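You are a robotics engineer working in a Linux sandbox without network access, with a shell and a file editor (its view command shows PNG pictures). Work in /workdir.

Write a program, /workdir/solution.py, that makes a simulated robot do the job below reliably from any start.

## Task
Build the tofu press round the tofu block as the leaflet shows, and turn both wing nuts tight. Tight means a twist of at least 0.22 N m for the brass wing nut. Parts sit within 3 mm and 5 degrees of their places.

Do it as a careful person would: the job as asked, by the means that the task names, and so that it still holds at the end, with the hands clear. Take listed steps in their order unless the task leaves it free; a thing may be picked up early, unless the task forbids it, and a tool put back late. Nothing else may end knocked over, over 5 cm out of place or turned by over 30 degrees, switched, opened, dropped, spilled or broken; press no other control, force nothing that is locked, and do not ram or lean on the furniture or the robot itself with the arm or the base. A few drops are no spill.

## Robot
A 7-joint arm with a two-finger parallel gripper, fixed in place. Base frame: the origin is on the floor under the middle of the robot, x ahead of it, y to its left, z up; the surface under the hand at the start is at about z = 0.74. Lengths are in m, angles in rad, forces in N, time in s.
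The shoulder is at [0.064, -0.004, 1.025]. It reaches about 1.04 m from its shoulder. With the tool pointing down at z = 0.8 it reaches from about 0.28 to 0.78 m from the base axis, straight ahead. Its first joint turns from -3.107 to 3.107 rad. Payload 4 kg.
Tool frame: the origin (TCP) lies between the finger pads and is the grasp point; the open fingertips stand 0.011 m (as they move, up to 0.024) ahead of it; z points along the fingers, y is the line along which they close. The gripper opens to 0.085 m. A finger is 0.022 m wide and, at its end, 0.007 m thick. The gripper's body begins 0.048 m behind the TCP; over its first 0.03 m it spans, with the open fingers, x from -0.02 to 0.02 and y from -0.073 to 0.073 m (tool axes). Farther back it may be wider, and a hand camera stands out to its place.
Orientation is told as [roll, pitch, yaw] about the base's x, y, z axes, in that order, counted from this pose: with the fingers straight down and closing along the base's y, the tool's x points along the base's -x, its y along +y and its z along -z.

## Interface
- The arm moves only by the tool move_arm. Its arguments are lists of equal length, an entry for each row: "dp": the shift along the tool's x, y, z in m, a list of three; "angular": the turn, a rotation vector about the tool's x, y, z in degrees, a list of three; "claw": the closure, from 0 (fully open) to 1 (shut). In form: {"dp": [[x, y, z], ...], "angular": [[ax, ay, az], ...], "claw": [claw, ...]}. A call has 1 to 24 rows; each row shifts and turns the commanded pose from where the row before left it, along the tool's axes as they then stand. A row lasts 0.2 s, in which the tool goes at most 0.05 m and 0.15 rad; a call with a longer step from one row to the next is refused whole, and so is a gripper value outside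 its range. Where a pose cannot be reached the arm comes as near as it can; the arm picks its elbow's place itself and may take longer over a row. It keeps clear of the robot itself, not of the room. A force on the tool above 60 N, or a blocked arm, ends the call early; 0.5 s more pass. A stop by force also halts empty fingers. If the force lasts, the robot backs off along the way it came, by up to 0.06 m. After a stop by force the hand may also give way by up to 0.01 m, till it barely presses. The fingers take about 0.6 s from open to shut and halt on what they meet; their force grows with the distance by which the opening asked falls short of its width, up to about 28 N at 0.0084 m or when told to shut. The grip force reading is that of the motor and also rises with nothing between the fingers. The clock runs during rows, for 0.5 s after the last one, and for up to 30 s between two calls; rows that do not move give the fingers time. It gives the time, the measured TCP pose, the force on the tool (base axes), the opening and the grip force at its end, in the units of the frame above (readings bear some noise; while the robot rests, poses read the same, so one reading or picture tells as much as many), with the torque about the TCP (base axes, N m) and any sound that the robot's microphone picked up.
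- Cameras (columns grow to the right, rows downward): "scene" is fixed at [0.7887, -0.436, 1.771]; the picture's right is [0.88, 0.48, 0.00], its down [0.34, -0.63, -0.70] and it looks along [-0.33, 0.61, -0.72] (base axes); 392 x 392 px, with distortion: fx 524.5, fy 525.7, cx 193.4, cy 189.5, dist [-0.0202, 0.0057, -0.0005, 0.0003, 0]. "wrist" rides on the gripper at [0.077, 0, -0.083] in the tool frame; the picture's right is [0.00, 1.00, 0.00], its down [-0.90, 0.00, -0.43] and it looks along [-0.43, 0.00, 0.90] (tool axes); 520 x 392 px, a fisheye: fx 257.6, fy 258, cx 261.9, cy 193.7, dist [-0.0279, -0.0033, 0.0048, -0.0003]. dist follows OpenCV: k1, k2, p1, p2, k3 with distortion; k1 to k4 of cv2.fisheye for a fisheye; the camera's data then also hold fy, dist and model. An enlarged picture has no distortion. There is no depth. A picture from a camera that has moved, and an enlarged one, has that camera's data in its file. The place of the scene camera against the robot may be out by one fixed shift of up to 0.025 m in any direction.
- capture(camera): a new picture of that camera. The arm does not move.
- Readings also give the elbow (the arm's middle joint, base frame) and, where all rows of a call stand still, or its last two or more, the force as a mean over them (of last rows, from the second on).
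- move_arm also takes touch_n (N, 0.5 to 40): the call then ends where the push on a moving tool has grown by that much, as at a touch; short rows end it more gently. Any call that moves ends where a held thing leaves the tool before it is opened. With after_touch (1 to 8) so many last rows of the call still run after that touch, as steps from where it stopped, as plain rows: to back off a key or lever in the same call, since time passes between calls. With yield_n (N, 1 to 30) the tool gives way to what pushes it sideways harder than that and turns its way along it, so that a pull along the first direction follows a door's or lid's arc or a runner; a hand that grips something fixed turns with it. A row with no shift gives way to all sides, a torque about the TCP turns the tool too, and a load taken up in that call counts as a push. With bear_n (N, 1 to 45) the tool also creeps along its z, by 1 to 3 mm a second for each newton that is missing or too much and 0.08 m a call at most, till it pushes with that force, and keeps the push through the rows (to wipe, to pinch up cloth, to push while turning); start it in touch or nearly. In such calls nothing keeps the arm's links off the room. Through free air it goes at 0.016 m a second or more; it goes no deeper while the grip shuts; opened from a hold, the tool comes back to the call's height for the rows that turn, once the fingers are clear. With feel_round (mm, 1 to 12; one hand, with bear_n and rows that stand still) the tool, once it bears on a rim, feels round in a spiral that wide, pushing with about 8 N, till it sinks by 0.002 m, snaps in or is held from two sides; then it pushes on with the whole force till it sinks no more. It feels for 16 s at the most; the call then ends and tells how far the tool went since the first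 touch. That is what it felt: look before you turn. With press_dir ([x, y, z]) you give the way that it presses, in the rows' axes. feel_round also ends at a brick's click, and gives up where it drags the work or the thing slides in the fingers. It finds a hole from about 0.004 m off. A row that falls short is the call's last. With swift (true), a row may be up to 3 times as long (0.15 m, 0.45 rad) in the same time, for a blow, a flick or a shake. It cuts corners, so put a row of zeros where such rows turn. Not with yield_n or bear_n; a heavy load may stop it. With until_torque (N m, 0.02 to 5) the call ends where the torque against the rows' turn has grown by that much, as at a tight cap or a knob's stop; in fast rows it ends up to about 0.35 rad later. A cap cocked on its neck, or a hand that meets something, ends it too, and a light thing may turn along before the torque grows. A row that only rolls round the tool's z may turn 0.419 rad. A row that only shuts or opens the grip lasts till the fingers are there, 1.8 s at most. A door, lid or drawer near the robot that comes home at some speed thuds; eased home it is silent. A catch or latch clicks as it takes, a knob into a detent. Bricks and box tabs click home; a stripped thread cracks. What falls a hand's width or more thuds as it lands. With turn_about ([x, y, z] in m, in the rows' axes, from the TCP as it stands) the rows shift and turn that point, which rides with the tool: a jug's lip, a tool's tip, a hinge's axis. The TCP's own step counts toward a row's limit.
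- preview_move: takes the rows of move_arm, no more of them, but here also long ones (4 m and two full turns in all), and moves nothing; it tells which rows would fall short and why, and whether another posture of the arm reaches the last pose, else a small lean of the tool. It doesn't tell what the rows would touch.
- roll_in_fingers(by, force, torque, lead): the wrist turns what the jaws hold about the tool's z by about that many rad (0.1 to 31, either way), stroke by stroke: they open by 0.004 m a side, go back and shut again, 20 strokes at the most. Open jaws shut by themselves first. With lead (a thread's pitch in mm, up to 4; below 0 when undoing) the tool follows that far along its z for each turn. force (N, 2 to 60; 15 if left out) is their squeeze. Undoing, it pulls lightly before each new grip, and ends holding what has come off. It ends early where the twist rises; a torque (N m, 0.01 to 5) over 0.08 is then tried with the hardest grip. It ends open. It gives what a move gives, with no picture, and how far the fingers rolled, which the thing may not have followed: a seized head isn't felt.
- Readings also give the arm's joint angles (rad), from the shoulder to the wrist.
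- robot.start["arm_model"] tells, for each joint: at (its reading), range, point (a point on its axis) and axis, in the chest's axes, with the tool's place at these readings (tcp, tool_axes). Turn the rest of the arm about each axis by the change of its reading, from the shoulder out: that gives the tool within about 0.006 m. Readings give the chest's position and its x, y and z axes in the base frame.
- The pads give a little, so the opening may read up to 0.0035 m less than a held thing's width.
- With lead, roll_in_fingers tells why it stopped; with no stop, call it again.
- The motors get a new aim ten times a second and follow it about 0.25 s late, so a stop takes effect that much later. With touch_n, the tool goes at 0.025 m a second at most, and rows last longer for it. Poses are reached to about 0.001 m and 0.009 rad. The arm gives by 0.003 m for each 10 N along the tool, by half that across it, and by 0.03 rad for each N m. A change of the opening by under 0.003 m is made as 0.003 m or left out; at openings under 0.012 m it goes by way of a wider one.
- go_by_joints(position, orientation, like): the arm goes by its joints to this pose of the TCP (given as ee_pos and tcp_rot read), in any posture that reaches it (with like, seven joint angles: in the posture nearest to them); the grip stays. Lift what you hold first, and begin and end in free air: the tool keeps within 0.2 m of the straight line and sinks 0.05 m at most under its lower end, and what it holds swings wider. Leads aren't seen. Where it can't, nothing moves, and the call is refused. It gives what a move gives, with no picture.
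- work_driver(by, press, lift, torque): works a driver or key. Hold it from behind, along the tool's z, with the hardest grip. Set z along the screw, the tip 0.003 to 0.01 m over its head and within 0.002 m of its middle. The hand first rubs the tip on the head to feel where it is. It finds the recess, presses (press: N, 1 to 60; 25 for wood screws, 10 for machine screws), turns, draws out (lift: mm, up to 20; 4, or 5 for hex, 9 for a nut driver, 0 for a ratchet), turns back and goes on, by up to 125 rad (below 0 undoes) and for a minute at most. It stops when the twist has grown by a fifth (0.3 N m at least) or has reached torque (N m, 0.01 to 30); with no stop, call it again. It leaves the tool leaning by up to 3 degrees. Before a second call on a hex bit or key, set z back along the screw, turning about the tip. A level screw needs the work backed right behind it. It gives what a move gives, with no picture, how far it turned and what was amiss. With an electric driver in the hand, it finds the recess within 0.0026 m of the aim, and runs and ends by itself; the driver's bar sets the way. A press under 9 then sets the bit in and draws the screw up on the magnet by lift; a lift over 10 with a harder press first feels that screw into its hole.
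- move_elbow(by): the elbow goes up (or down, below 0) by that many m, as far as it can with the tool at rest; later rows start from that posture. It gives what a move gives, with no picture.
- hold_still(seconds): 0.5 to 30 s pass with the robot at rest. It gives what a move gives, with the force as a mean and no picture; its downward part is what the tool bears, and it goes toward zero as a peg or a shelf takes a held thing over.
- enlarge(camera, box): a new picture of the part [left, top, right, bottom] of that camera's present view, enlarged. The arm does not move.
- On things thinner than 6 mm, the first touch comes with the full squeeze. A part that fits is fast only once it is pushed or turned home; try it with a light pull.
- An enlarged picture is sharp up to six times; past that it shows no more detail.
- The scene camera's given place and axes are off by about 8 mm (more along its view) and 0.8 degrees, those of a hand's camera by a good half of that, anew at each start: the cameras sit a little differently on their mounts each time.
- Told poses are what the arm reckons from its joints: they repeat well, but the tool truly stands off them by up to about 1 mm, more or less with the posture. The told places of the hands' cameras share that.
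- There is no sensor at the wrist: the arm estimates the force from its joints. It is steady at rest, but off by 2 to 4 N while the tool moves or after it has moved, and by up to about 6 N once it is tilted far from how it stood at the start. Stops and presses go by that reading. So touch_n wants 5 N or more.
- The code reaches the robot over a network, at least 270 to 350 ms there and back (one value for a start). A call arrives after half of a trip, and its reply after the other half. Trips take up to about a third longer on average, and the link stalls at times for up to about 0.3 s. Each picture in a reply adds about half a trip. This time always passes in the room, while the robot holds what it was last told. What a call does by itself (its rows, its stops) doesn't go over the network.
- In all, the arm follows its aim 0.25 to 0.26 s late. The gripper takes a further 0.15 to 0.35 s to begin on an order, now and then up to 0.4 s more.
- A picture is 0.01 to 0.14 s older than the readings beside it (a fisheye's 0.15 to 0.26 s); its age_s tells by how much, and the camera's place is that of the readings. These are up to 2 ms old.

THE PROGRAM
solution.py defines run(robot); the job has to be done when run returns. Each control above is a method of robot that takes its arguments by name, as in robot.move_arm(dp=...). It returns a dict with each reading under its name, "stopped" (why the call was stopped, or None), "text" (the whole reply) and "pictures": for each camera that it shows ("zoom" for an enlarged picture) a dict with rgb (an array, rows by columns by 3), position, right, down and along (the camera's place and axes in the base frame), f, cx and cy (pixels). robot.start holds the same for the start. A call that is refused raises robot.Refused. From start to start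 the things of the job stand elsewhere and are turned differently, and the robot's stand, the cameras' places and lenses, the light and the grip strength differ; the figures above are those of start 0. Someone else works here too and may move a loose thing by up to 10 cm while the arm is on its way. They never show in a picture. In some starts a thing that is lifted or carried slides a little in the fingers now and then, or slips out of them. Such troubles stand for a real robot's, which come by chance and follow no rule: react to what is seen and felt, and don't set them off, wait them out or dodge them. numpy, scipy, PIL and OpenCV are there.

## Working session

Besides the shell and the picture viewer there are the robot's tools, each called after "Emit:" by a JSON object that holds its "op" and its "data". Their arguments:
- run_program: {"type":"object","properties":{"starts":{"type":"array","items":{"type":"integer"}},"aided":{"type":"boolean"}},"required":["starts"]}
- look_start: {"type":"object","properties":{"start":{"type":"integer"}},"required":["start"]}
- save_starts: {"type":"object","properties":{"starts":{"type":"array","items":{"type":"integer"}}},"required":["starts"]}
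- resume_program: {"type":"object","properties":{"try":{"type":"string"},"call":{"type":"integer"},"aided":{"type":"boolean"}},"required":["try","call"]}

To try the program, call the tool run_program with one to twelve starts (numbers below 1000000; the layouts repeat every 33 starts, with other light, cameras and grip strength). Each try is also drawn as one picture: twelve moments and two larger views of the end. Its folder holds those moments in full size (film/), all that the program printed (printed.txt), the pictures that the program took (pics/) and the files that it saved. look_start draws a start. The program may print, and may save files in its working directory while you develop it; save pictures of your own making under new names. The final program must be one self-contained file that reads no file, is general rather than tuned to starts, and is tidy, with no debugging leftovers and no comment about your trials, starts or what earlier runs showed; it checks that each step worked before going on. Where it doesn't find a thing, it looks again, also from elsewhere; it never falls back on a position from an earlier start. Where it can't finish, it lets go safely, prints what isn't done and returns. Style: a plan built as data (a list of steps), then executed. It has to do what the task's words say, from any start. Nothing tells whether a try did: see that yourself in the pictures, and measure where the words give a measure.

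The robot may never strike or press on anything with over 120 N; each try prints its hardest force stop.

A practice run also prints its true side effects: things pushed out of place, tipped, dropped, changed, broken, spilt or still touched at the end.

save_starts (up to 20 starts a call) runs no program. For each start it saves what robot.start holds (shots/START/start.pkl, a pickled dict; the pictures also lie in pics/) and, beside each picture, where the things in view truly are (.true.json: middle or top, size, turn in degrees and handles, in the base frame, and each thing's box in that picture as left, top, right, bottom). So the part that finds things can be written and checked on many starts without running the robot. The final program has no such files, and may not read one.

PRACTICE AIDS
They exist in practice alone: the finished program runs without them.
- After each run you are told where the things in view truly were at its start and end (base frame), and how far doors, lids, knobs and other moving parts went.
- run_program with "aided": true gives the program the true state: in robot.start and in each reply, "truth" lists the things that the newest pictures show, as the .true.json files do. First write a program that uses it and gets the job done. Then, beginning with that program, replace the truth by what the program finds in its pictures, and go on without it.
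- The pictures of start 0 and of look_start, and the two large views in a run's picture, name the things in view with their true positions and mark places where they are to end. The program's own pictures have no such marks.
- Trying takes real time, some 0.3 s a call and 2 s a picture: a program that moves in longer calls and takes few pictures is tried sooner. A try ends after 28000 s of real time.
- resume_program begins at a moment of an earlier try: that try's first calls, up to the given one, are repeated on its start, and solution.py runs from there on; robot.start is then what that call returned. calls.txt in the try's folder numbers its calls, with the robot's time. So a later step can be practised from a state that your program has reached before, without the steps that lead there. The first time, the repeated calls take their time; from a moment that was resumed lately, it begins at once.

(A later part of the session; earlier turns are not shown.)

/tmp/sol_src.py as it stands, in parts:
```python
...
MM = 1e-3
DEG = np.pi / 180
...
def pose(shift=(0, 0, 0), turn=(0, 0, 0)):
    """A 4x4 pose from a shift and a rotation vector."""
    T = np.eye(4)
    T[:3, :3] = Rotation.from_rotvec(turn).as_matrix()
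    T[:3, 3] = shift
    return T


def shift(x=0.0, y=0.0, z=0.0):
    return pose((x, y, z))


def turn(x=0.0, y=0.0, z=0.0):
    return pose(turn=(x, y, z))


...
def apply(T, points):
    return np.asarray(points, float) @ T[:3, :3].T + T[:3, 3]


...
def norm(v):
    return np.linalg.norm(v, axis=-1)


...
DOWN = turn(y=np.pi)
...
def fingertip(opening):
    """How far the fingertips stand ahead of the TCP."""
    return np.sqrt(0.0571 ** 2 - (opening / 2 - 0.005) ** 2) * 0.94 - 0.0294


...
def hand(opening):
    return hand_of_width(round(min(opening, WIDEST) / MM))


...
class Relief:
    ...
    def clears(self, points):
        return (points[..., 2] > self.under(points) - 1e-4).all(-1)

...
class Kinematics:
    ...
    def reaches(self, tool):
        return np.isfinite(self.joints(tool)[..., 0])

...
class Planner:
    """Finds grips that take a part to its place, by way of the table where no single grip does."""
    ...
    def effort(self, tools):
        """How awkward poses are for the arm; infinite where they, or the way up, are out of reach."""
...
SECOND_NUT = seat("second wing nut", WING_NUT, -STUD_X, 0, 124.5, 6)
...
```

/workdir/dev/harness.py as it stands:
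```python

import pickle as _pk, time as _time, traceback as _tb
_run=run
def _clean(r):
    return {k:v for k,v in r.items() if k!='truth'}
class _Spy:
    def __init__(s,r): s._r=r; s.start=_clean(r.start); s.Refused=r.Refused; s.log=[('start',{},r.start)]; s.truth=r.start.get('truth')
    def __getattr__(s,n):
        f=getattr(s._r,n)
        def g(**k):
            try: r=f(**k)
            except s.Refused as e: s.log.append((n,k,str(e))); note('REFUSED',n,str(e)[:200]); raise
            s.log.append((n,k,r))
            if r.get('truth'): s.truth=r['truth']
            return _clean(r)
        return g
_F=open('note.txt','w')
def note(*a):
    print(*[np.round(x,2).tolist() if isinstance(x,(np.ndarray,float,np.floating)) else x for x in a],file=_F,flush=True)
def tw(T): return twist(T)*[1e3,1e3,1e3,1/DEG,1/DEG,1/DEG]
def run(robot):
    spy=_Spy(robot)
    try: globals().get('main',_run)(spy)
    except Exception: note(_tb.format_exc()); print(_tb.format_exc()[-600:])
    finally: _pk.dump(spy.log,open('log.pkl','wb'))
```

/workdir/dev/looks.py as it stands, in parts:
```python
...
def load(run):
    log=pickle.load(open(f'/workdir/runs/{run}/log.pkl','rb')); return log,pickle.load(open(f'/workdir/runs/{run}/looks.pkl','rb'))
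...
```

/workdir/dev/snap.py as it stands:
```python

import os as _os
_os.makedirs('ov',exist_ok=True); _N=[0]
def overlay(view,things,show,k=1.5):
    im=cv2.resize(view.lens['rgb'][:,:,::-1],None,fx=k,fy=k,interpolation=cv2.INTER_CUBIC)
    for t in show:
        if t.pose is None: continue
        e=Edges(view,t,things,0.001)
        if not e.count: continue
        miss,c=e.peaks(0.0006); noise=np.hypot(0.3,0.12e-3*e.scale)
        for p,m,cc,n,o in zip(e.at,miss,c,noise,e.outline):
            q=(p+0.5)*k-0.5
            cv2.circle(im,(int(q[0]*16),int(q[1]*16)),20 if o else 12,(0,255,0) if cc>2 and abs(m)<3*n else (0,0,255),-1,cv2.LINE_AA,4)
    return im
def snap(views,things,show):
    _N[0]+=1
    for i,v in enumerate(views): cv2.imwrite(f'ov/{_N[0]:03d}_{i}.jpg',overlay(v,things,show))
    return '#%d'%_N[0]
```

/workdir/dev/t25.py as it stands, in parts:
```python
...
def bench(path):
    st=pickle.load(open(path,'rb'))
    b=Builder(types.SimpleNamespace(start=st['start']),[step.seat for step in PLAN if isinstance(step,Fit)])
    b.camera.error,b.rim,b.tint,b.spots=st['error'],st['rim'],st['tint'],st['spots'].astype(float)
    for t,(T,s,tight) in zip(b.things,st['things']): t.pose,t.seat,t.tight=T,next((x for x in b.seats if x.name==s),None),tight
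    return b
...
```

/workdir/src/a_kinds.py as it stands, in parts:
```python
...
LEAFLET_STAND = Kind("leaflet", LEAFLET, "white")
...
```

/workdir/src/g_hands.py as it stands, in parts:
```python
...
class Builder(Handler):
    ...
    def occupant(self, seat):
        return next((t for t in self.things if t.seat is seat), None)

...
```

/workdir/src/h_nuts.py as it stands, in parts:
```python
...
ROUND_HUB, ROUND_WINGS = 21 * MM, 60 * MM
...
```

View /workdir/runs/036_start5/film.png

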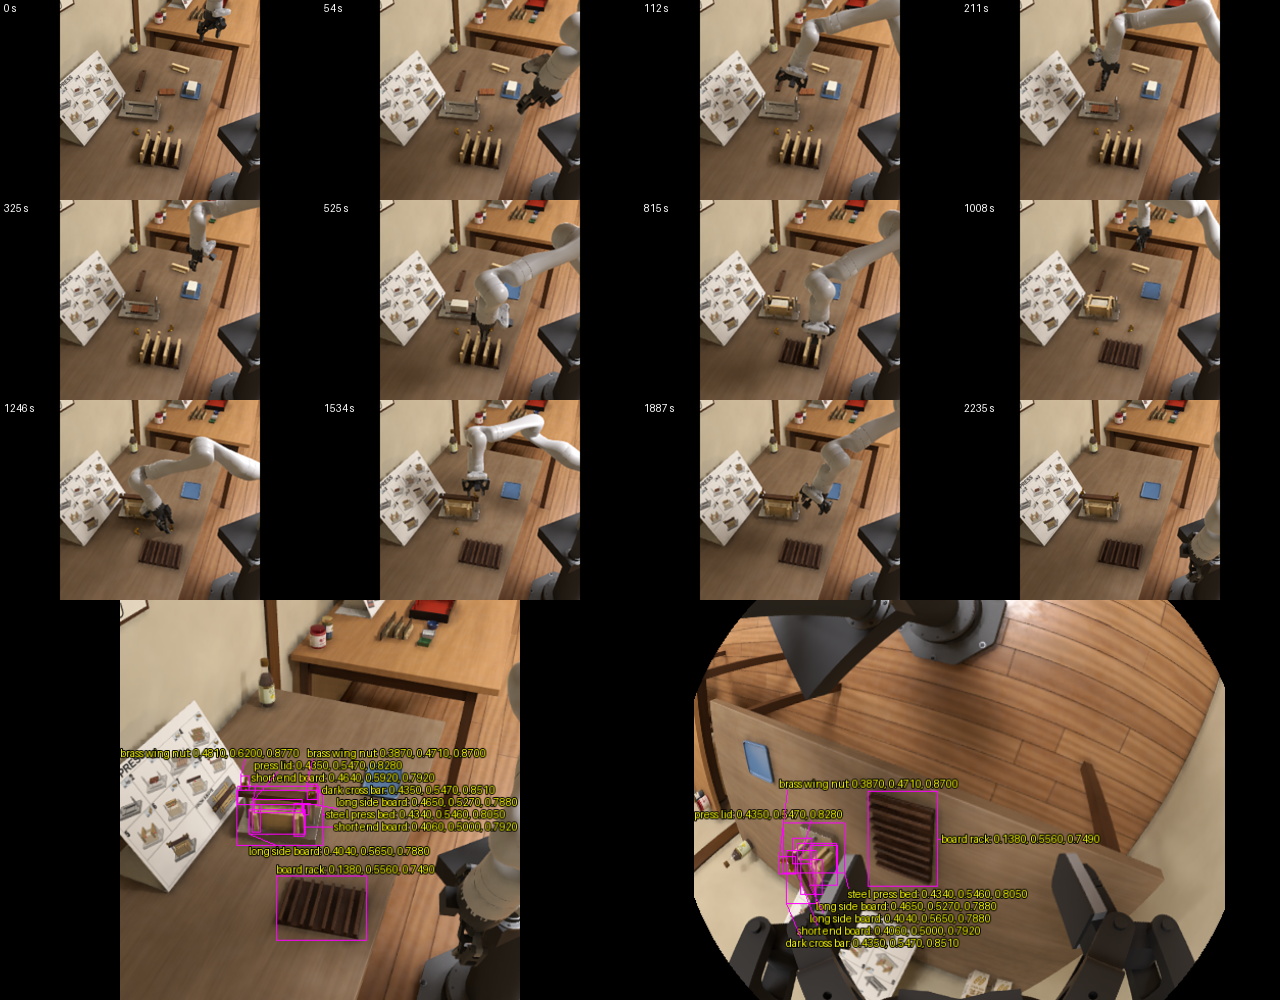

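```bash
cd /workdir/dev && cat > t32.py <<'EOF'
from t25 import *
f=sorted(glob.glob('/workdir/runs/036_start5/st/*.pkl'),key=lambda f:int(f.split('/')[-1][:-4]))[-1]
b=bench(f); nut=b.occupant(SECOND_NUT); print(f,tw(nut.pose),[(t.name,tw(t.pose)) for t in b.things if t.kind is LEAFLET_STAND and t.pose is not None])
planner=Planner(b,nut); out=nut.pose[:2,3]-b.kin.shoulder[:2]; print(norm(out))
sweep=np.array([turn(z=a) for a in np.arange(0,181,15)*DEG])
for lean in (0,3,6,10,14,18):
    row=[]
    for start in np.arange(24)*15*DEG:
        st=turn(z=np.arctan2(out[1],out[0]))@turn(y=-lean*DEG)@DOWN@turn(z=start)@shift(z=5*MM-fingertip(ROUND_HUB))
        tools=shift(*nut.pose[:3,3]+[0,0,.013])@st@sweep
        row.append('%s%s%s'%('R' if b.kin.reaches(tools).all() else '-','E' if planner.effort(tools).max()<np.inf else '-','C' if all(planner.relief.clears(apply(T,hand(ROUND_WINGS).points)) for T in tools) else '-'))
    print(lean,' '.join(row))
log=pickle.load(open('/workdir/runs/036_start14/log.pkl','rb'))
idx=[i for i,(n,k,r) in enumerate(log) if n=='hold_still']
for i in range(idx[0]-9,idx[19]+1):
    n,k,r=log[i]; t=[t for t in r['truth'] if 'nut' in t['name'] and t['centre'][2]>.8]; bed=[t for t in r['truth'] if 'bed' in t['name']]
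    print(i,n,r['clock'],'yaw',round(r['tcp_rot'][2]*57.3,1),'tq',r['wrist_torque'][2],'op',r['opening'],[(x['yaw'],x['centre'][2]) for x in t],bed[0]['yaw'] if bed else '',(r['stopped'] or '')[:40])
print(t)
EOF
python3 t32.py
```

```text
/workdir/runs/036_start5/st/998.pkl [481.57 619.35 865.45   0.17   1.57 147.28] [('leaflet', array([543.45, 795.77, 739.88,  -0.25,  -0.14, 133.51]))]
0.7491285508083905
0 --- --- --- --- --- --- --- --- --- --- --- --- --- --- --- --- --- --- --- --- --- --- --- ---
3 --- --- --- --- --- --- --- --- --- --- --- --- --- --- --- --- --- --- --- --- --- --- --- ---
6 --- --- --- --- --- --- --- --- --- --- --- --- --- --- --- --- --- --C --C --C --C --C --- ---
10 --- RE- RE- RE- RE- RE- RE- RE- RE- RE- RE- RE- --- --- --- --- --- --C --C --C --C --C --- ---
14 --- RE- RE- RE- RE- RE- RE- RE- RE- RE- RE- RE- --- --- --- --- --C --C --C --C --C --C --- ---
18 --- RE- RE- RE- RE- RE- RE- RE- RE- RE- RE- RE- --- --- --- --- --C --C --C --C --C --C --C ---
602 move_arm 1282.3 yaw -57.0 tq 0.16 op 0.0597 [(142.0, 0.87)] 9.0 
603 move_arm 1283.9 yaw -57.0 tq 0.17 op 0.0207 [(142.0, 0.87)] 9.0 
604 move_arm 1286.8 yaw -127.9 tq 0.13 op 0.0191 [(82.0, 0.87)] 9.0 stopped in row 11: the torque grew by th
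605 move_arm 1287.9 yaw -129.6 tq 0.3 op 0.0199 [(82.0, 0.87)] 9.0 
606 move_arm 1289.6 yaw -132.4 tq 0.13 op 0.0218 [(82.0, 0.87)] 9.0 stopped in row 1: the held thing left th
607 move_arm 1291.1 yaw -133.4 tq 0.69 op 0.0187 [(76.0, 0.87)] 9.0 
608 move_arm 1292.8 yaw -136.3 tq 0.15 op 0.0207 [(76.0, 0.87)] 9.0 
609 move_arm 1293.8 yaw -138.3 tq 0.3 op 0.0218 [(76.0, 0.87)] 9.0 
610 move_arm 1295.6 yaw -139.2 tq 0.78 op 0.0203 [(73.0, 0.87)] 9.0 
611 hold_still 1297.0 yaw -140.1 tq 0.09 op 0.0211 [(73.0, 0.87)] 9.0 
612 hold_still 1298.3 yaw -140.1 tq 0.08 op 0.0211 [(73.0, 0.87)] 9.0 
613 hold_still 1299.7 yaw -140.1 tq 0.09 op 0.0211 [(73.0, 0.87)] 9.0 
614 hold_still 1301.0 yaw -140.1 tq 0.07 op 0.0211 [(73.0, 0.87)] 9.0 
615 hold_still 1302.4 yaw -140.1 tq 0.09 op 0.0211 [(73.0, 0.87)] 9.0 
616 move_arm 1304.0 yaw -140.6 tq -0.04 op 0.0601 [(73.0, 0.87)] 9.0 
617 hold_still 1305.4 yaw -140.6 tq -0.05 op 0.0601 [(73.0, 0.87)] 9.0 
618 hold_still 1306.7 yaw -140.6 tq -0.05 op 0.0601 [(73.0, 0.87)] 9.0 
619 hold_still 1308.1 yaw -140.6 tq -0.04 op 0.0601 [(73.0, 0.87)] 9.0 
620 hold_still 1309.4 yaw -140.6 tq -0.04 op 0.0601 [(73.0, 0.87)] 9.0 
621 hold_still 1310.8 yaw -140.6 tq -0.04 op 0.0601 [(73.0, 0.87)] 9.0 
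622 move_arm 1311.9 yaw -125.7 tq 0.15 op 0.0601 [(73.0, 0.87)] 9.0 
623 move_arm 1313.3 yaw -125.9 tq 0.05 op 0.0601 [(73.0, 0.87)] 9.0 
624 move_arm 1315.0 yaw -125.9 tq 0.06 op 0.0207 [(73.0, 0.87)] 9.0 
625 move_arm 1316.6 yaw -144.9 tq 0.29 op 0.0211 [(68.0, 0.87)] 9.0 stopped in row 4: the torque grew by the
626 move_arm 1317.7 yaw -147.3 tq 0.08 op 0.0226 [(68.0, 0.87)] 9.0 stopped in row 1: the held thing left th
627 move_arm 1319.1 yaw -149.2 tq 0.13 op 0.023 [(67.0, 0.87)] 9.0 stopped in row 1: the held thing left th
628 move_arm 1320.2 yaw -149.2 tq 1.13 op 0.0222 [(66.0, 0.87)] 9.0 
629 hold_still 1321.6 yaw -149.4 tq 1.0 op 0.0218 [(65.0, 0.87)] 9.0 
630 hold_still 1322.9 yaw -150.2 tq 0.6 op 0.0222 [(65.0, 0.87)] 9.0 
631 hold_still 1324.3 yaw -150.6 tq 0.08 op 0.0304 [(65.0, 0.87)] 9.0 
632 hold_still 1325.7 yaw -149.7 tq 1.0 op 0.0215 [(64.0, 0.87)] 9.0 
633 hold_still 1327.0 yaw -149.8 tq 0.98 op 0.0215 [(64.0, 0.87)] 9.0 
634 move_arm 1328.3 yaw -151.1 tq 0.08 op 0.0597 [(64.0, 0.87)] 9.0 
635 hold_still 1329.6 yaw -151.1 tq 0.07 op 0.0597 [(64.0, 0.87)] 9.0 
636 hold_still 1331.0 yaw -151.1 tq 0.06 op 0.0597 [(64.0, 0.87)] 9.0 
637 hold_still 1332.3 yaw -151.1 tq 0.08 op 0.0597 [(64.0, 0.87)] 9.0 
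638 hold_still 1333.6 yaw -151.1 tq 0.07 op 0.0597 [(64.0, 0.87)] 9.0 
639 hold_still 1335.0 yaw -151.1 tq 0.06 op 0.0597 [(64.0, 0.87)] 9.0 
[{'name': 'brass wing nut', 'centre': [0.48, 0.14, 0.87], 'size': [0.046, 0.018, 0.024], 'yaw': 64.0, 'tilt': 0, 'foot_top_z': [0.858, 0.882]}]
```

```bash
cd /workdir && ls dev; for r in 018 019 020 021 022 023 024; do echo "== $r"; cat runs/${r}_*/note.txt 2>/dev/null | tail -n 25 | cut -c1-170; done | head -170
```

```text
aid.py
base.py
build.sh
data.py
dbg.py
ed.py
harness.py
held.py
looks.py
m2.py
meas.py
mos.py
r1.py
r2.py
replay.py
res.sh
sheet.py
snap.py
state.py
sum.sh
t1.py
t10.py
t11.py
t12.py
t13.py
t14.py
t15.py
t2.py
t20.py
t21.py
t22.py
t23.py
t24.py
t25.py
t26.py
t27.py
t28.py
t29.py
t3.py
t30.py
t31.py
t32.py
t4.py
t5.py
t6.py
t7.py
t8.py
t9.py
tab.py
two.sh
x1.py
x2.py
x3.py
x4.py
x5.py
x6.py
x7.py
x8.py
== 018
  bed #55 [0.08, 0.0, -0.04, 0.09, 0.01, 0.02] [0.73, 1.44] [0.77, -0.03, 0.64, -0.03, -0.13, 0.04] [1.0, 0.46]
  down 0.0 [1.06, 0.92, 3.95, -0.11, -0.04, 0.04] [1.26, -0.33, 0.62]
  bed #56 [0.05, 0.07, -0.05, -0.01, -0.03, -0.05] [0.77, 1.07] [-0.83, -0.1, -0.7, -0.09, 0.11, -0.02] [0.94, 0.23]
  at entry [0.74, -0.33, 68.12, -0.12, -0.09, -0.07] 1.2
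  bed #57 [-0.3, 0.11, -0.09, 0.09, 0.03, 0.03] [0.79, 1.41] [0.7, 0.11, 0.82, 0.1, 0.01, 0.02] [1.0, 0.46]
  down 0.0 [0.87, -0.14, 4.29, 0.01, -0.05, -0.02] [0.0, 0.77, 0.55]
  bed #58 [0.39, -0.08, -0.07, -0.03, -0.01, 0.04] [0.71, 1.08] [-0.58, -0.05, -0.86, -0.03, -0.08, -0.03] [0.94, 0.23]
  at entry [1.55, 0.85, 68.77, -0.03, -0.22, -0.1] 1.2
  bed #59 [-0.4, 0.05, 0.25, 0.05, -0.0, -0.06] [0.78, 1.39] [0.56, 0.09, 0.69, 0.08, 0.02, 0.02] [1.0, 0.46]
  down 0.0 [1.68, 1.11, 4.24, 0.05, -0.13, -0.01] [-0.83, 0.64, -0.27]
  bed #60 [0.34, -0.19, -0.13, -0.03, -0.03, 0.02] [0.81, 1.08] [-0.48, -0.11, -0.61, -0.14, -0.06, -0.04] [0.95, 0.23]
  at entry [-0.8, 0.6, 68.27, -0.12, -0.28, -0.08] 1.2
  bed #61 [-0.03, 0.35, 0.27, 0.04, 0.01, -0.03] [0.88, 1.2] [0.26, 0.08, 0.49, 0.11, 0.13, 0.02] [1.0, 0.46]
  down 0.0 [0.41, 0.43, 4.81, 0.01, -0.19, -0.02] [-0.05, 0.58, 0.1]
Traceback (most recent call last):
  File "solution.py", line 1139, in run
    try: main(spy)
         ~~~~^^^^^
  File "solution.py", line 1194, in main
    seat=b.fetch(k,[seat,seat@HALF_TURN],entry+5*MM); b.fit_in(seat,entry)
                                                      ~~~~~~~~^^^^^^^^^^^^
  File "solution.py", line 1110, in fit_in
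    raise Trouble(f"the {part.name} does not go into its place")
<run_path>.Trouble: the short board does not go into its place

== 019
  measure #53 lid 0.91 [-0.46, -0.33, 0.61, 0.06, 0.21, 0.13]
  grip lid 22.1 None [0.0, 0.48, 0.58]
  measure #54 lid 1.0 [0.04, -0.15, -0.22, 0.0, -0.53, -0.01]
  measure #55 lid 0.94 [0.12, 0.24, 0.2, 0.33, -0.28, 0.11]
  bed #56 [0.59, 0.28, 0.03, -0.0, 0.0, 0.21] [0.97, 0.48] [-0.02, 0.02, -0.07, 0.12, 0.04, -0.06] [0.94, 0.34]
  bed #57 [0.07, 0.15, -0.05, 0.0, 0.0, -0.11] [0.91, 0.29] [-0.24, 0.01, -0.53, 0.1, 0.46, -0.04] [0.92, 0.35]
  at entry [0.07, 0.4, 14.45, 0.04, 0.31, 0.13] 0.7
  bed #58 [-0.04, -0.21, -0.03, -0.01, 0.0, 0.12] [0.95, 0.25] [0.78, -0.08, 0.78, -0.13, -0.31, -0.08] [0.86, 0.32]
  down 0.0 [1.16, -0.48, 1.87, 0.02, -0.52, -0.18] [-1.12, 0.63, -1.06]
  bed #59 [-0.17, 0.06, 0.14, 0.01, -0.0, -0.01] [0.94, 0.65]
  placed #60 [1.01, -0.85, 0.75, -0.09, -0.01, -0.08] [0.92, 0.51]
STEP cross bar 261
 move cross bar True 0.26 [590.12, -146.85, 739.97, -0.03, -0.02, 79.91] [416.58, 99.02, 844.15, 0.01, 0.0, 115.89]
  measure #61 cross bar 0.97 [-0.12, -0.4, -0.28, -0.0, -0.01, -0.04]
  grip cross bar 28.1 None [-0.22, -0.09, 0.91]
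  measure #62 cross bar 0.97 [0.06, 0.16, -0.65, -0.01, 0.45, 0.1]
  measure #63 cross bar 0.97 [0.07, -0.04, 0.32, 0.0, -0.17, -0.03]
  bed #64 [0.34, 0.09, 0.02, -0.01, -0.0, 0.04] [0.97, 0.38] [-0.02, 0.01, -0.05, 0.01, -0.02, -0.01] [0.98, 0.35]
  bed #65 [-0.1, -0.01, -0.0, -0.0, -0.0, 0.02] [0.94, 0.45] [-0.07, 0.02, -0.26, 0.0, -0.03, -0.02] [1.0, 0.39]
  at entry [-0.1, -0.09, 31.99, 0.12, -0.05, -0.12] 0.7
  bed #66 [-0.31, -0.31, 0.0, -0.0, 0.01, -0.1] [0.92, 0.29] [0.0, -0.02, -0.01, 0.0, 0.02, -0.01] [0.99, 0.32]
  down 0.0 [-0.06, 0.11, 0.77, 0.13, -0.04, -0.03] [-0.19, 0.79, -0.04]
  bed #67 [0.37, 0.15, -0.14, -0.0, -0.01, 0.04] [0.98, 0.48]
  placed #68 [-0.4, 0.06, -0.1, -0.05, 0.09, -0.12] [0.99, 0.48]
END 296
== 020
 move wing nut False 7.94 [290.61, 442.0, 749.0, 80.93, 46.72, 46.72] [350.0, 470.0, 740.0, 0.0, 0.0, 150.0]
  measure #1 wing nut 0.89 [-0.85, 0.04, -0.32, 0.02, -0.77, -0.07]
  grip wing nut 46.0 None [1.06, -0.7, 0.6]
  measure #2 wing nut 0.87 [-0.14, 0.47, 0.79, 1.92, -0.04, -0.12]
  measure #3 wing nut 0.86 [-0.02, 0.19, 0.4, 0.36, -0.03, -0.11]
  measure #4 wing nut 0.78 [-0.25, -0.5, -0.0, 0.0, 0.0, 0.36]
 move wing nut True 0.08 [350.47, 470.31, 740.0, -0.0, 0.0, 150.36] [378.11, 178.46, 870.54, 0.01, -0.01, 115.89]
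  measure #5 wing nut 0.95 [0.08, -0.22, -0.06, -0.02, -0.02, -0.41]
  grip wing nut 46.0 None [-0.28, 0.97, 0.97]
  measure #6 wing nut 0.98 [-0.1, -0.48, -0.06, -0.32, 0.0, 0.01]
   truth brass wing nut [0.348, 0.27, 0.749] -104.0 90 [0.74, 0.758]
   truth brass wing nut [0.351, 0.471, 0.833] 149.0 0 [0.821, 0.845]
[[-0.06, 0.0], [0.46, 1.0], [0.98, 2.0], [1.5, 3.0], [2.03, 4.0], [2.55, 5.0], [nan, 6.0], [-2.67, 7.0], [-2.15, 8.0], [-1.62, 9.0], [-1.1, 10.0], [-0.58, 11.0]]
  measure #7 wing nut 0.92 [-0.07, -0.15, 0.15, 0.25, 0.02, -0.07]
  bed #8 [-0.41, -0.33, 0.27, 0.01, 0.01, 0.02] [0.97, 0.5] [0.06, -0.49, 0.5, -0.12, 0.1, -0.19] [0.91, 0.19]
  bed #9 [-0.23, -0.04, -0.11, -0.01, -0.0, 0.01] [0.95, 0.44] [-0.07, 0.19, -0.36, -0.45, 0.03, -0.1] [0.94, 0.24]
[0.18, 0.01, 5.06, 2.62, 4.84, -0.64] [0.49, 0.32, -0.04, 1.98, 0.03, 0.84, 1.48]
   truth brass wing nut [0.348, 0.27, 0.749] -104.0 90 [0.74, 0.758]
   truth brass wing nut [0.379, 0.178, 0.888] -155.0 1 [0.875, 0.9]
END 41
== 021
chest position: [0.0001, -0.0, 1.0246]
chest axes: [[1.0, 0.0, 0.0001], [0.0, 1.0, 0.0], [-0.0001, 0.0, 1.0]]
turn [-0.81, 0.34, -7.54, -0.02, 0.55, 64.24] F [-4.8, -3.3, 4.3] T [-0.35, 0.08, 0.11] q7 1.06 op 16.8 None
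      truth [379.0, 178.0, 877.0] 111.0 0 [865.0, 889.0]
turn [0.07, 0.97, -8.13, -0.41, 0.94, 4.2] F [-8.6, -2.2, 6.1] T [-0.13, 0.28, 0.06] q7 0.12 op 16.8 None
      truth [379.0, 178.0, 877.0] 52.0 0 [865.0, 889.0]
turn [0.68, 0.77, -8.31, -0.86, 1.1, -55.87] F [-7.7, 0.4, 2.9] T [0.03, 0.09, -0.01] q7 -0.81 op 16.8 None
      truth [379.0, 178.0, 877.0] -8.0 0 [865.0, 889.0]
turn [0.85, 0.58, -8.31, -0.83, 0.98, -74.49] F [-0.4, -1.3, 0.6] T [-0.1, 0.09, 0.0] q7 -1.09 op 16.8 stopped in row 2: the torque grew by the amount asked; the commande
      truth [379.0, 178.0, 877.0] -27.0 0 [865.0, 889.0]
clock: 544.0
ee_pos: [0.377, 0.1798, 0.8927]
tcp_rot: [0.002, 0.009, 2.3]
wrist_force: [-0.4, -1.3, 0.6]
wrist_torque: [-0.1, 0.09, 0.0]
opening: 0.0168
gripper_force: 40.6
joint angles: [0.958, 0.367, 0.571, 2.021, -0.253, 0.824, -1.086]
elbow: [0.1541, 0.1219, 1.4159]
joints allow a turn about the tool's z of: [2.967, -5.76]
chest position: [0.0002, -0.0, 1.0246]
chest axes: [[1.0, 0.0, 0.0], [0.0, 1.0, 0.0], [0.0, 0.0, 1.0]]
stopped in row 2: the torque grew by the amount asked; the commanded pose is now the measured one
open [2.25, 0.66, 22.02, 24.76, -177.76, -0.06] F [0.3, -0.75, 0.09] T [-0.08, 0.05, 0.04] q7 -1.09 op 58.0 None
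      truth [379.0, 178.0, 877.0] -27.0 0 [865.0, 889.0]
== 022
      truth [378.0, 178.0, 872.0] -151.0 0 [860.0, 884.0]
shut 8 [0.37, 0.68, 17.82] F [0.12, 1.82, 0.08] Tz -0.08 q [-1.08, -0.73] op 18.0 None 
   turned [0.47, 0.42, 17.62] F [-1.5, 1.4, 0.0] Tz -0.01 q [-0.42, -1.15] op 18.0 stopped in row 4: the torque grew by the amount asked; the commanded pose is now the me
CALLS 66
 more [0.56, 0.37, 17.62] F [-0.54, 0.68, -0.36] Tz 0.0 q [-0.41, -1.19] op 18.0 None 
 more [0.56, 0.37, 17.52] F [-0.53, 0.08, -0.26] Tz -0.03 q [-0.4, -1.23] op 18.0 None 
      truth [378.0, 178.0, 872.0] 153.0 0 [860.0, 884.0]
 more [0.56, 0.37, 17.52] F [-0.07, 0.07, -0.12] Tz 0.08 q [-0.38, -1.28] op 18.0 None 
 more [0.56, 0.37, 17.52] F [-0.15, 1.04, 0.38] Tz -0.02 q [-0.37, -1.32] op 18.0 None 
      truth [378.0, 178.0, 872.0] 147.0 0 [860.0, 884.0]
 more [0.56, 0.37, 17.52] F [-0.43, 0.77, 0.45] Tz 0.05 q [-0.35, -1.36] op 18.0 None 
 more [0.56, 0.37, 17.52] F [0.6, 0.23, 0.39] Tz 0.03 q [-0.34, -1.41] op 18.0 None 
      truth [378.0, 178.0, 872.0] 141.0 0 [860.0, 884.0]
 more [0.51, 0.28, 17.52] F [0.17, 0.75, 0.67] Tz 0.05 q [-0.32, -1.45] op 18.0 None 
 more [0.51, 0.28, 17.52] F [-1.02, 0.51, 1.02] Tz -0.01 q [-0.31, -1.5] op 18.0 None 
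      truth [378.0, 178.0, 872.0] 135.0 0 [860.0, 884.0]
 more [0.51, 0.28, 17.52] F [-0.41, 0.07, 0.53] Tz -0.05 q [-0.3, -1.54] op 18.0 None 
 more [0.51, 0.28, 17.52] F [0.3, 0.63, 0.91] Tz 0.04 q [-0.28, -1.59] op 18.0 None 
      truth [378.0, 178.0, 872.0] 129.0 0 [860.0, 884.0]
 more [0.6, 0.24, 17.42] F [-0.85, 0.22, 0.2] Tz 0.14 q [-0.27, -1.63] op 18.0 None 
 more [0.6, 0.24, 17.42] F [-1.27, 0.42, -0.17] Tz -0.01 q [-0.26, -1.68] op 18.0 None 
      truth [378.0, 178.0, 872.0] 123.0 0 [860.0, 884.0]
 more [0.6, 0.24, 17.42] F [-1.08, 0.21, 1.06] Tz 0.1 q [-0.24, -1.72] op 18.0 None 
 more [0.6, 0.24, 17.42] F [-0.78, 0.94, 0.16] Tz -0.02 q [-0.23, -1.76] op 18.0 None 
      truth [378.0, 178.0, 872.0] 118.0 0 [860.0, 884.0]
== 023
 more [0.33, 0.37, 17.72] yaw -44.72 -43.94 F [-0.68, 0.5, 0.82] Tz [0.84, 0.14] op 17.3 None 
 more [0.33, 0.37, 17.72] yaw -49.77 -48.87 F [0.76, 0.18, 0.74] Tz [0.81, 0.12] op 17.3 None 
      truth [379.0, 178.0, 870.0] 156.0 0 [858.0, 882.0]
 more [0.33, 0.37, 17.72] yaw -54.58 -53.68 F [0.3, 0.55, 1.11] Tz [0.88, 0.16] op 17.3 None 
 more [0.33, 0.37, 17.82] yaw -59.39 -58.55 F [-0.9, 0.45, 1.34] Tz [0.79, 0.12] op 17.3 None 
 more [0.29, 0.28, 17.82] yaw -64.38 -63.42 F [-0.49, -0.19, 0.75] Tz [0.81, 0.24] op 17.3 None 
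      truth [379.0, 178.0, 870.0] 142.0 0 [858.0, 882.0]
 more [0.29, 0.28, 17.82] yaw -69.59 -68.42 F [-0.23, 0.0, 0.71] Tz [0.88, 0.15] op 17.5 None 
 more [0.38, 0.24, 17.82] yaw -74.52 -73.42 F [-0.31, -0.54, 1.08] Tz [0.93, 0.16] op 17.5 None 
 more [0.38, 0.24, 17.82] yaw -79.27 -78.42 F [-0.03, -0.81, 0.21] Tz [0.95, 0.15] op 17.5 None 
      truth [379.0, 178.0, 870.0] 128.0 0 [858.0, 882.0]
 more [0.25, 0.19, 17.92] yaw -84.32 -83.42 F [0.12, 0.53, 0.76] Tz [0.92, 0.04] op 18.0 None 
 more [0.34, 0.15, 17.82] yaw -89.19 -88.42 F [0.67, -0.36, 1.12] Tz [1.23, 0.07] op 18.0 None 
 more [0.43, 0.1, 17.82] yaw -93.88 -93.42 F [-0.01, 0.39, 0.88] Tz [1.27, 0.1] op 18.0 None 
      truth [379.0, 178.0, 870.0] 114.0 0 [858.0, 882.0]
 more [0.52, 0.06, 17.82] yaw -98.81 -98.42 F [0.06, 0.73, 0.6] Tz [1.26, 0.12] op 18.4 None 
 more [1.1, -0.34, 17.82] yaw -103.62 -103.24 F [0.0, 1.29, 1.11] Tz [1.35, 0.05] op 18.7 None 
 more [1.1, -0.34, 17.72] yaw -108.9 -108.24 F [0.61, 3.04, 0.66] Tz [1.22, 0.08] op 19.2 None 
      truth [379.0, 179.0, 870.0] 101.0 0 [858.0, 882.0]
 more [0.88, -0.34, 17.72] yaw -113.88 -113.24 F [2.02, 1.34, 0.41] Tz [1.16, 0.08] op 19.2 None 
 more [0.92, -0.47, 17.72] yaw -118.58 -118.14 F [-0.11, 0.84, 0.03] Tz [1.22, 0.09] op 19.6 None 
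end [0.83, -0.43, 17.72] yaw -123.79 -123.14 F [3.03, 0.97, 0.5] Tz [1.3, 0.02] op 19.9 None 
      truth [379.0, 179.0, 870.0] 88.0 0 [858.0, 882.0]
open [0.47, 0.19, 17.62] yaw -125.8 -125.55 F [-0.08, -0.24, -0.47] Tz [0.04, 0.01] op 60.4 None 
      truth [379.0, 179.0, 870.0] 88.0 0 [858.0, 882.0]
== 024
   turned [0.33, -3.07, 21.12] F [-0.34, 0.41, 0.55] Tz 0.03 q [0.24, -3.06] op 20.8 None
      truth [379.0, 178.0, 871.0] 57.0 0 [859.0, 883.0]
shut 11 [0.47, -3.48, 19.92] F [-0.96, 1.25, 0.01] Tz 0.0 q [-1.45, -0.96] op 20.8 None
   turned [0.46, -3.03, 20.62] F [0.03, 0.25, -0.1] Tz 0.01 q [0.24, -3.06] op 21.1 None
      truth [379.0, 178.0, 870.0] -123.0 0 [858.0, 882.0]
shut 12 [0.24, -3.48, 19.72] F [-0.82, -0.08, 0.15] Tz -0.08 q [-1.45, -0.96] op 21.1 None
   turned [0.28, -3.16, 19.22] F [0.2, 1.4, 0.4] Tz 0.37 q [-1.26, -1.61] op 20.8 stopped in row 7: the torque grew by the amount as
      truth [379.0, 178.0, 870.0] -173.0 0 [858.0, 882.0]
 more [0.2, -3.57, 19.32] F [0.04, 1.17, 0.13] Tz 0.01 q [-1.24, -1.66] op 20.8 None
 more [0.02, -3.26, 18.92] F [0.31, 0.84, 1.32] Tz -0.02 q [-1.22, -1.71] op 22.8 None
      truth [379.0, 178.0, 870.0] -179.0 0 [858.0, 882.0]
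 more [0.11, -3.3, 19.02] F [0.15, -0.03, 0.95] Tz 0.11 q [-1.2, -1.76] op 21.6 None
 more [0.15, -3.21, 19.02] F [-0.19, -0.19, 0.05] Tz 0.52 q [-1.18, -1.81] op 23.2 None
      truth [379.0, 178.0, 870.0] -180.0 0 [858.0, 882.0]
 more [0.11, -3.3, 18.92] F [0.57, -0.9, -0.07] Tz 0.77 q [-1.18, -1.87] op 23.2 None
 more [0.02, -3.26, 18.92] F [0.13, -0.38, 0.47] Tz 0.76 q [-1.16, -1.92] op 23.6 None
      truth [379.0, 178.0, 870.0] 173.0 0 [858.0, 882.0]
 more [-0.03, -3.35, 18.92] F [0.16, -1.29, -0.13] Tz 0.89 q [-1.14, -1.97] op 24.4 None
```

```bash
cd /workdir && wc -l src/*.py && cat dev/build.sh && cat src/h_nuts.py
```

```text
   281 src/a_geom.py
   163 src/a_kinds.py
   251 src/b_vision.py
   299 src/c_find.py
   147 src/d_arm.py
   324 src/e_bench.py
   187 src/f_plan.py
   261 src/g_hands.py
   108 src/h_nuts.py
   125 src/i_job.py
  2146 total
#!/bin/bash
# usage: build.sh [experiment.py]  -> solution.py with harness
cd /workdir; cat src/*.py dev/harness.py dev/snap.py dev/state.py "$@" > solution.py; python3 -m py_compile solution.py


# ---------------------------------------------------------------- turning the wing nuts

PITCH = 1.25 * MM
BAR_TOP = (SHOULDER + 14) * MM
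ROUND_HUB, ROUND_WINGS = 21 * MM, 60 * MM
WING_LAG = 30 * DEG
TWIST_ENOUGH, TWIST_FELT, TWIST_WANTED = 0.33, 0.4, 0.55


class NutTurner:
    """Turns a wing nut by half turns. The fingers lie loosely round its hub and push its wings."""

    def __init__(self, bench, nut):
        self.bench, self.arm, self.nut = bench, bench.arm, nut
        planner = Planner(bench, nut)
        out = nut.pose[:2, 3] - bench.kin.shoulder[:2]
        sweep = np.array([turn(z=a) for a in np.arange(0, 181, 15) * DEG])
        options = []
        for lean, start in itertools.product(np.array([0, 6, 10, 14, 18]) * DEG, np.arange(24) * 15 * DEG):
            self.stance = (turn(z=np.arctan2(out[1], out[0])) @ turn(y=-lean) @ DOWN @ turn(z=start)
                           @ shift(z=5 * MM - fingertip(ROUND_HUB)))
            tools = self.tool() @ sweep
            effort = planner.effort(tools).max() + lean / (10 * DEG)
            if effort < np.inf and all(planner.relief.clears(apply(T, hand(ROUND_WINGS).points)) for T in tools):
                options.append((effort, self.stance))
        if not options:
            raise Trouble("there is no room to turn the wing nut")
        self.stance = min(options, key=lambda option: option[0])[1]

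    def tool(self, roll=0.0):
        return shift(*self.nut.pose[:3, 3] + [0, 0, 13 * MM]) @ self.stance @ turn(z=roll)

    def roll(self, angle, step, **options):
        count = max(1, round(abs(angle) / step))
        return self.arm.send([np.r_[np.zeros(5), angle / count]] * count, **options)

    def height(self):
        """Looks at the nut; tells how far it is above the bar."""
        nut, things = self.nut, self.bench.things
        views = self.bench.close_views(self.bench.outline(nut), 20, 1)
        before = nut.pose
        sweep(views, nut, things, [sigmas(0, 0, 4, 0, 0, 0), sigmas(0, 0, 0, 0, 0, 20)])
        share = fit(views, {nut: sigmas(0.7, 0.7, 2, 0.1, 0.1, 10)}, things, reaches=WIDE_REACH)[nut][0]
        note("  nut", snap(views, things, [nut]), share, tw(inv(before) @ nut.pose), (inv(self.bench.bed.pose) @ nut.pose)[2, 3] * 1000)
        height = (inv(self.bench.bed.pose) @ nut.pose)[2, 3] - BAR_TOP
        if share < ABSENT:
            nut.pose = before
            raise Lost(nut)
        nut.pose = shift(*before[:2, 3], nut.pose[2, 3]) @ turn(z=heading(nut.pose))
        return height

    def press_on(self, idle):
        """Turns on in small steps while a twist is there but not yet as wanted; tells the twist reached."""
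        felt = []
        for _ in range(20):
            self.roll(2 * DEG, 2 * DEG)
            felt.append(self.arm.torque[2] - idle)
            if felt[-1] > TWIST_WANTED or len(felt) > 7 and max(felt) < TWIST_FELT / 2:
                break
        note("  felt", idle, np.array(felt), self.arm.torque[2])
        return self.steady_torque()

    def steady_torque(self):
        """The torque about the upright on the resting hand, as a mean of several readings."""
        readings = []
        for _ in range(5):
            self.arm.rest()
            readings.append(self.arm.torque[2])
        note("  steady", np.array(readings))
        return np.mean(readings)

    def stroke(self, start):
        """One stroke from that roll of the hand to the end of its half turn; tells the twist that stopped it."""
        self.bench.move(self.tool(start), angle=20 * DEG)
        self.arm.grip(ROUND_HUB)
        before, idle = heading(self.arm.tool), self.arm.torque[2]
        borne = None if self.roll(np.pi - start, 8 * DEG, until_torque=TWIST_FELT) else self.press_on(idle)
        turned = (before - heading(self.arm.tool) + 0.5) % (2 * np.pi) - 0.5
        self.arm.grip(ROUND_WINGS)
        drop = min(PITCH * turned / (2 * np.pi), self.nut.pose[2, 3] - self.bench.bed.pose[2, 3] - BAR_TOP)
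        self.nut.pose = shift(*self.nut.pose[:3, 3] - [0, 0, drop]) @ turn(z=heading(self.arm.tool) + WING_LAG)
        return 0.0 if borne is None else borne - self.steady_torque()

    def alignment(self):
        """The roll in the hand's half turn at which the fingers can shut on either side of the wings."""
        return (heading(self.tool()) - heading(self.nut.pose) + WING_LAG / 2 + WING_LAG) % np.pi - WING_LAG

    def tighten(self):
        self.arm.grip(ROUND_WINGS)
        self.bench.travel(lifted(self.tool(self.alignment()), 0.03))
        self.height()
        if self.bench.lower(self.tool(self.alignment())) > 2 * MM:
            raise Trouble("the hand met something at the wing nut")
        for _ in range(20):
            start = self.alignment()
            self.roll(start - twist(inv(self.tool()) @ self.arm.aim @ turn(z=-np.pi / 2))[5] - np.pi / 2, 22 * DEG)
            reached = self.stroke(start)
            note("  stroke", start / DEG, reached, self.arm.angles[[2, 6]])
            if reached > TWIST_ENOUGH:
                break
        height = self.height()
        self.bench.rise(0.04)
        if reached < TWIST_ENOUGH or height > 2.5 * MM:
            raise Trouble("the wing nut does not go down tight on the bar")
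        print(f"A wing nut is down on the bar with a twist of {reached:.2f} N m.")
        self.nut.tight = True
```

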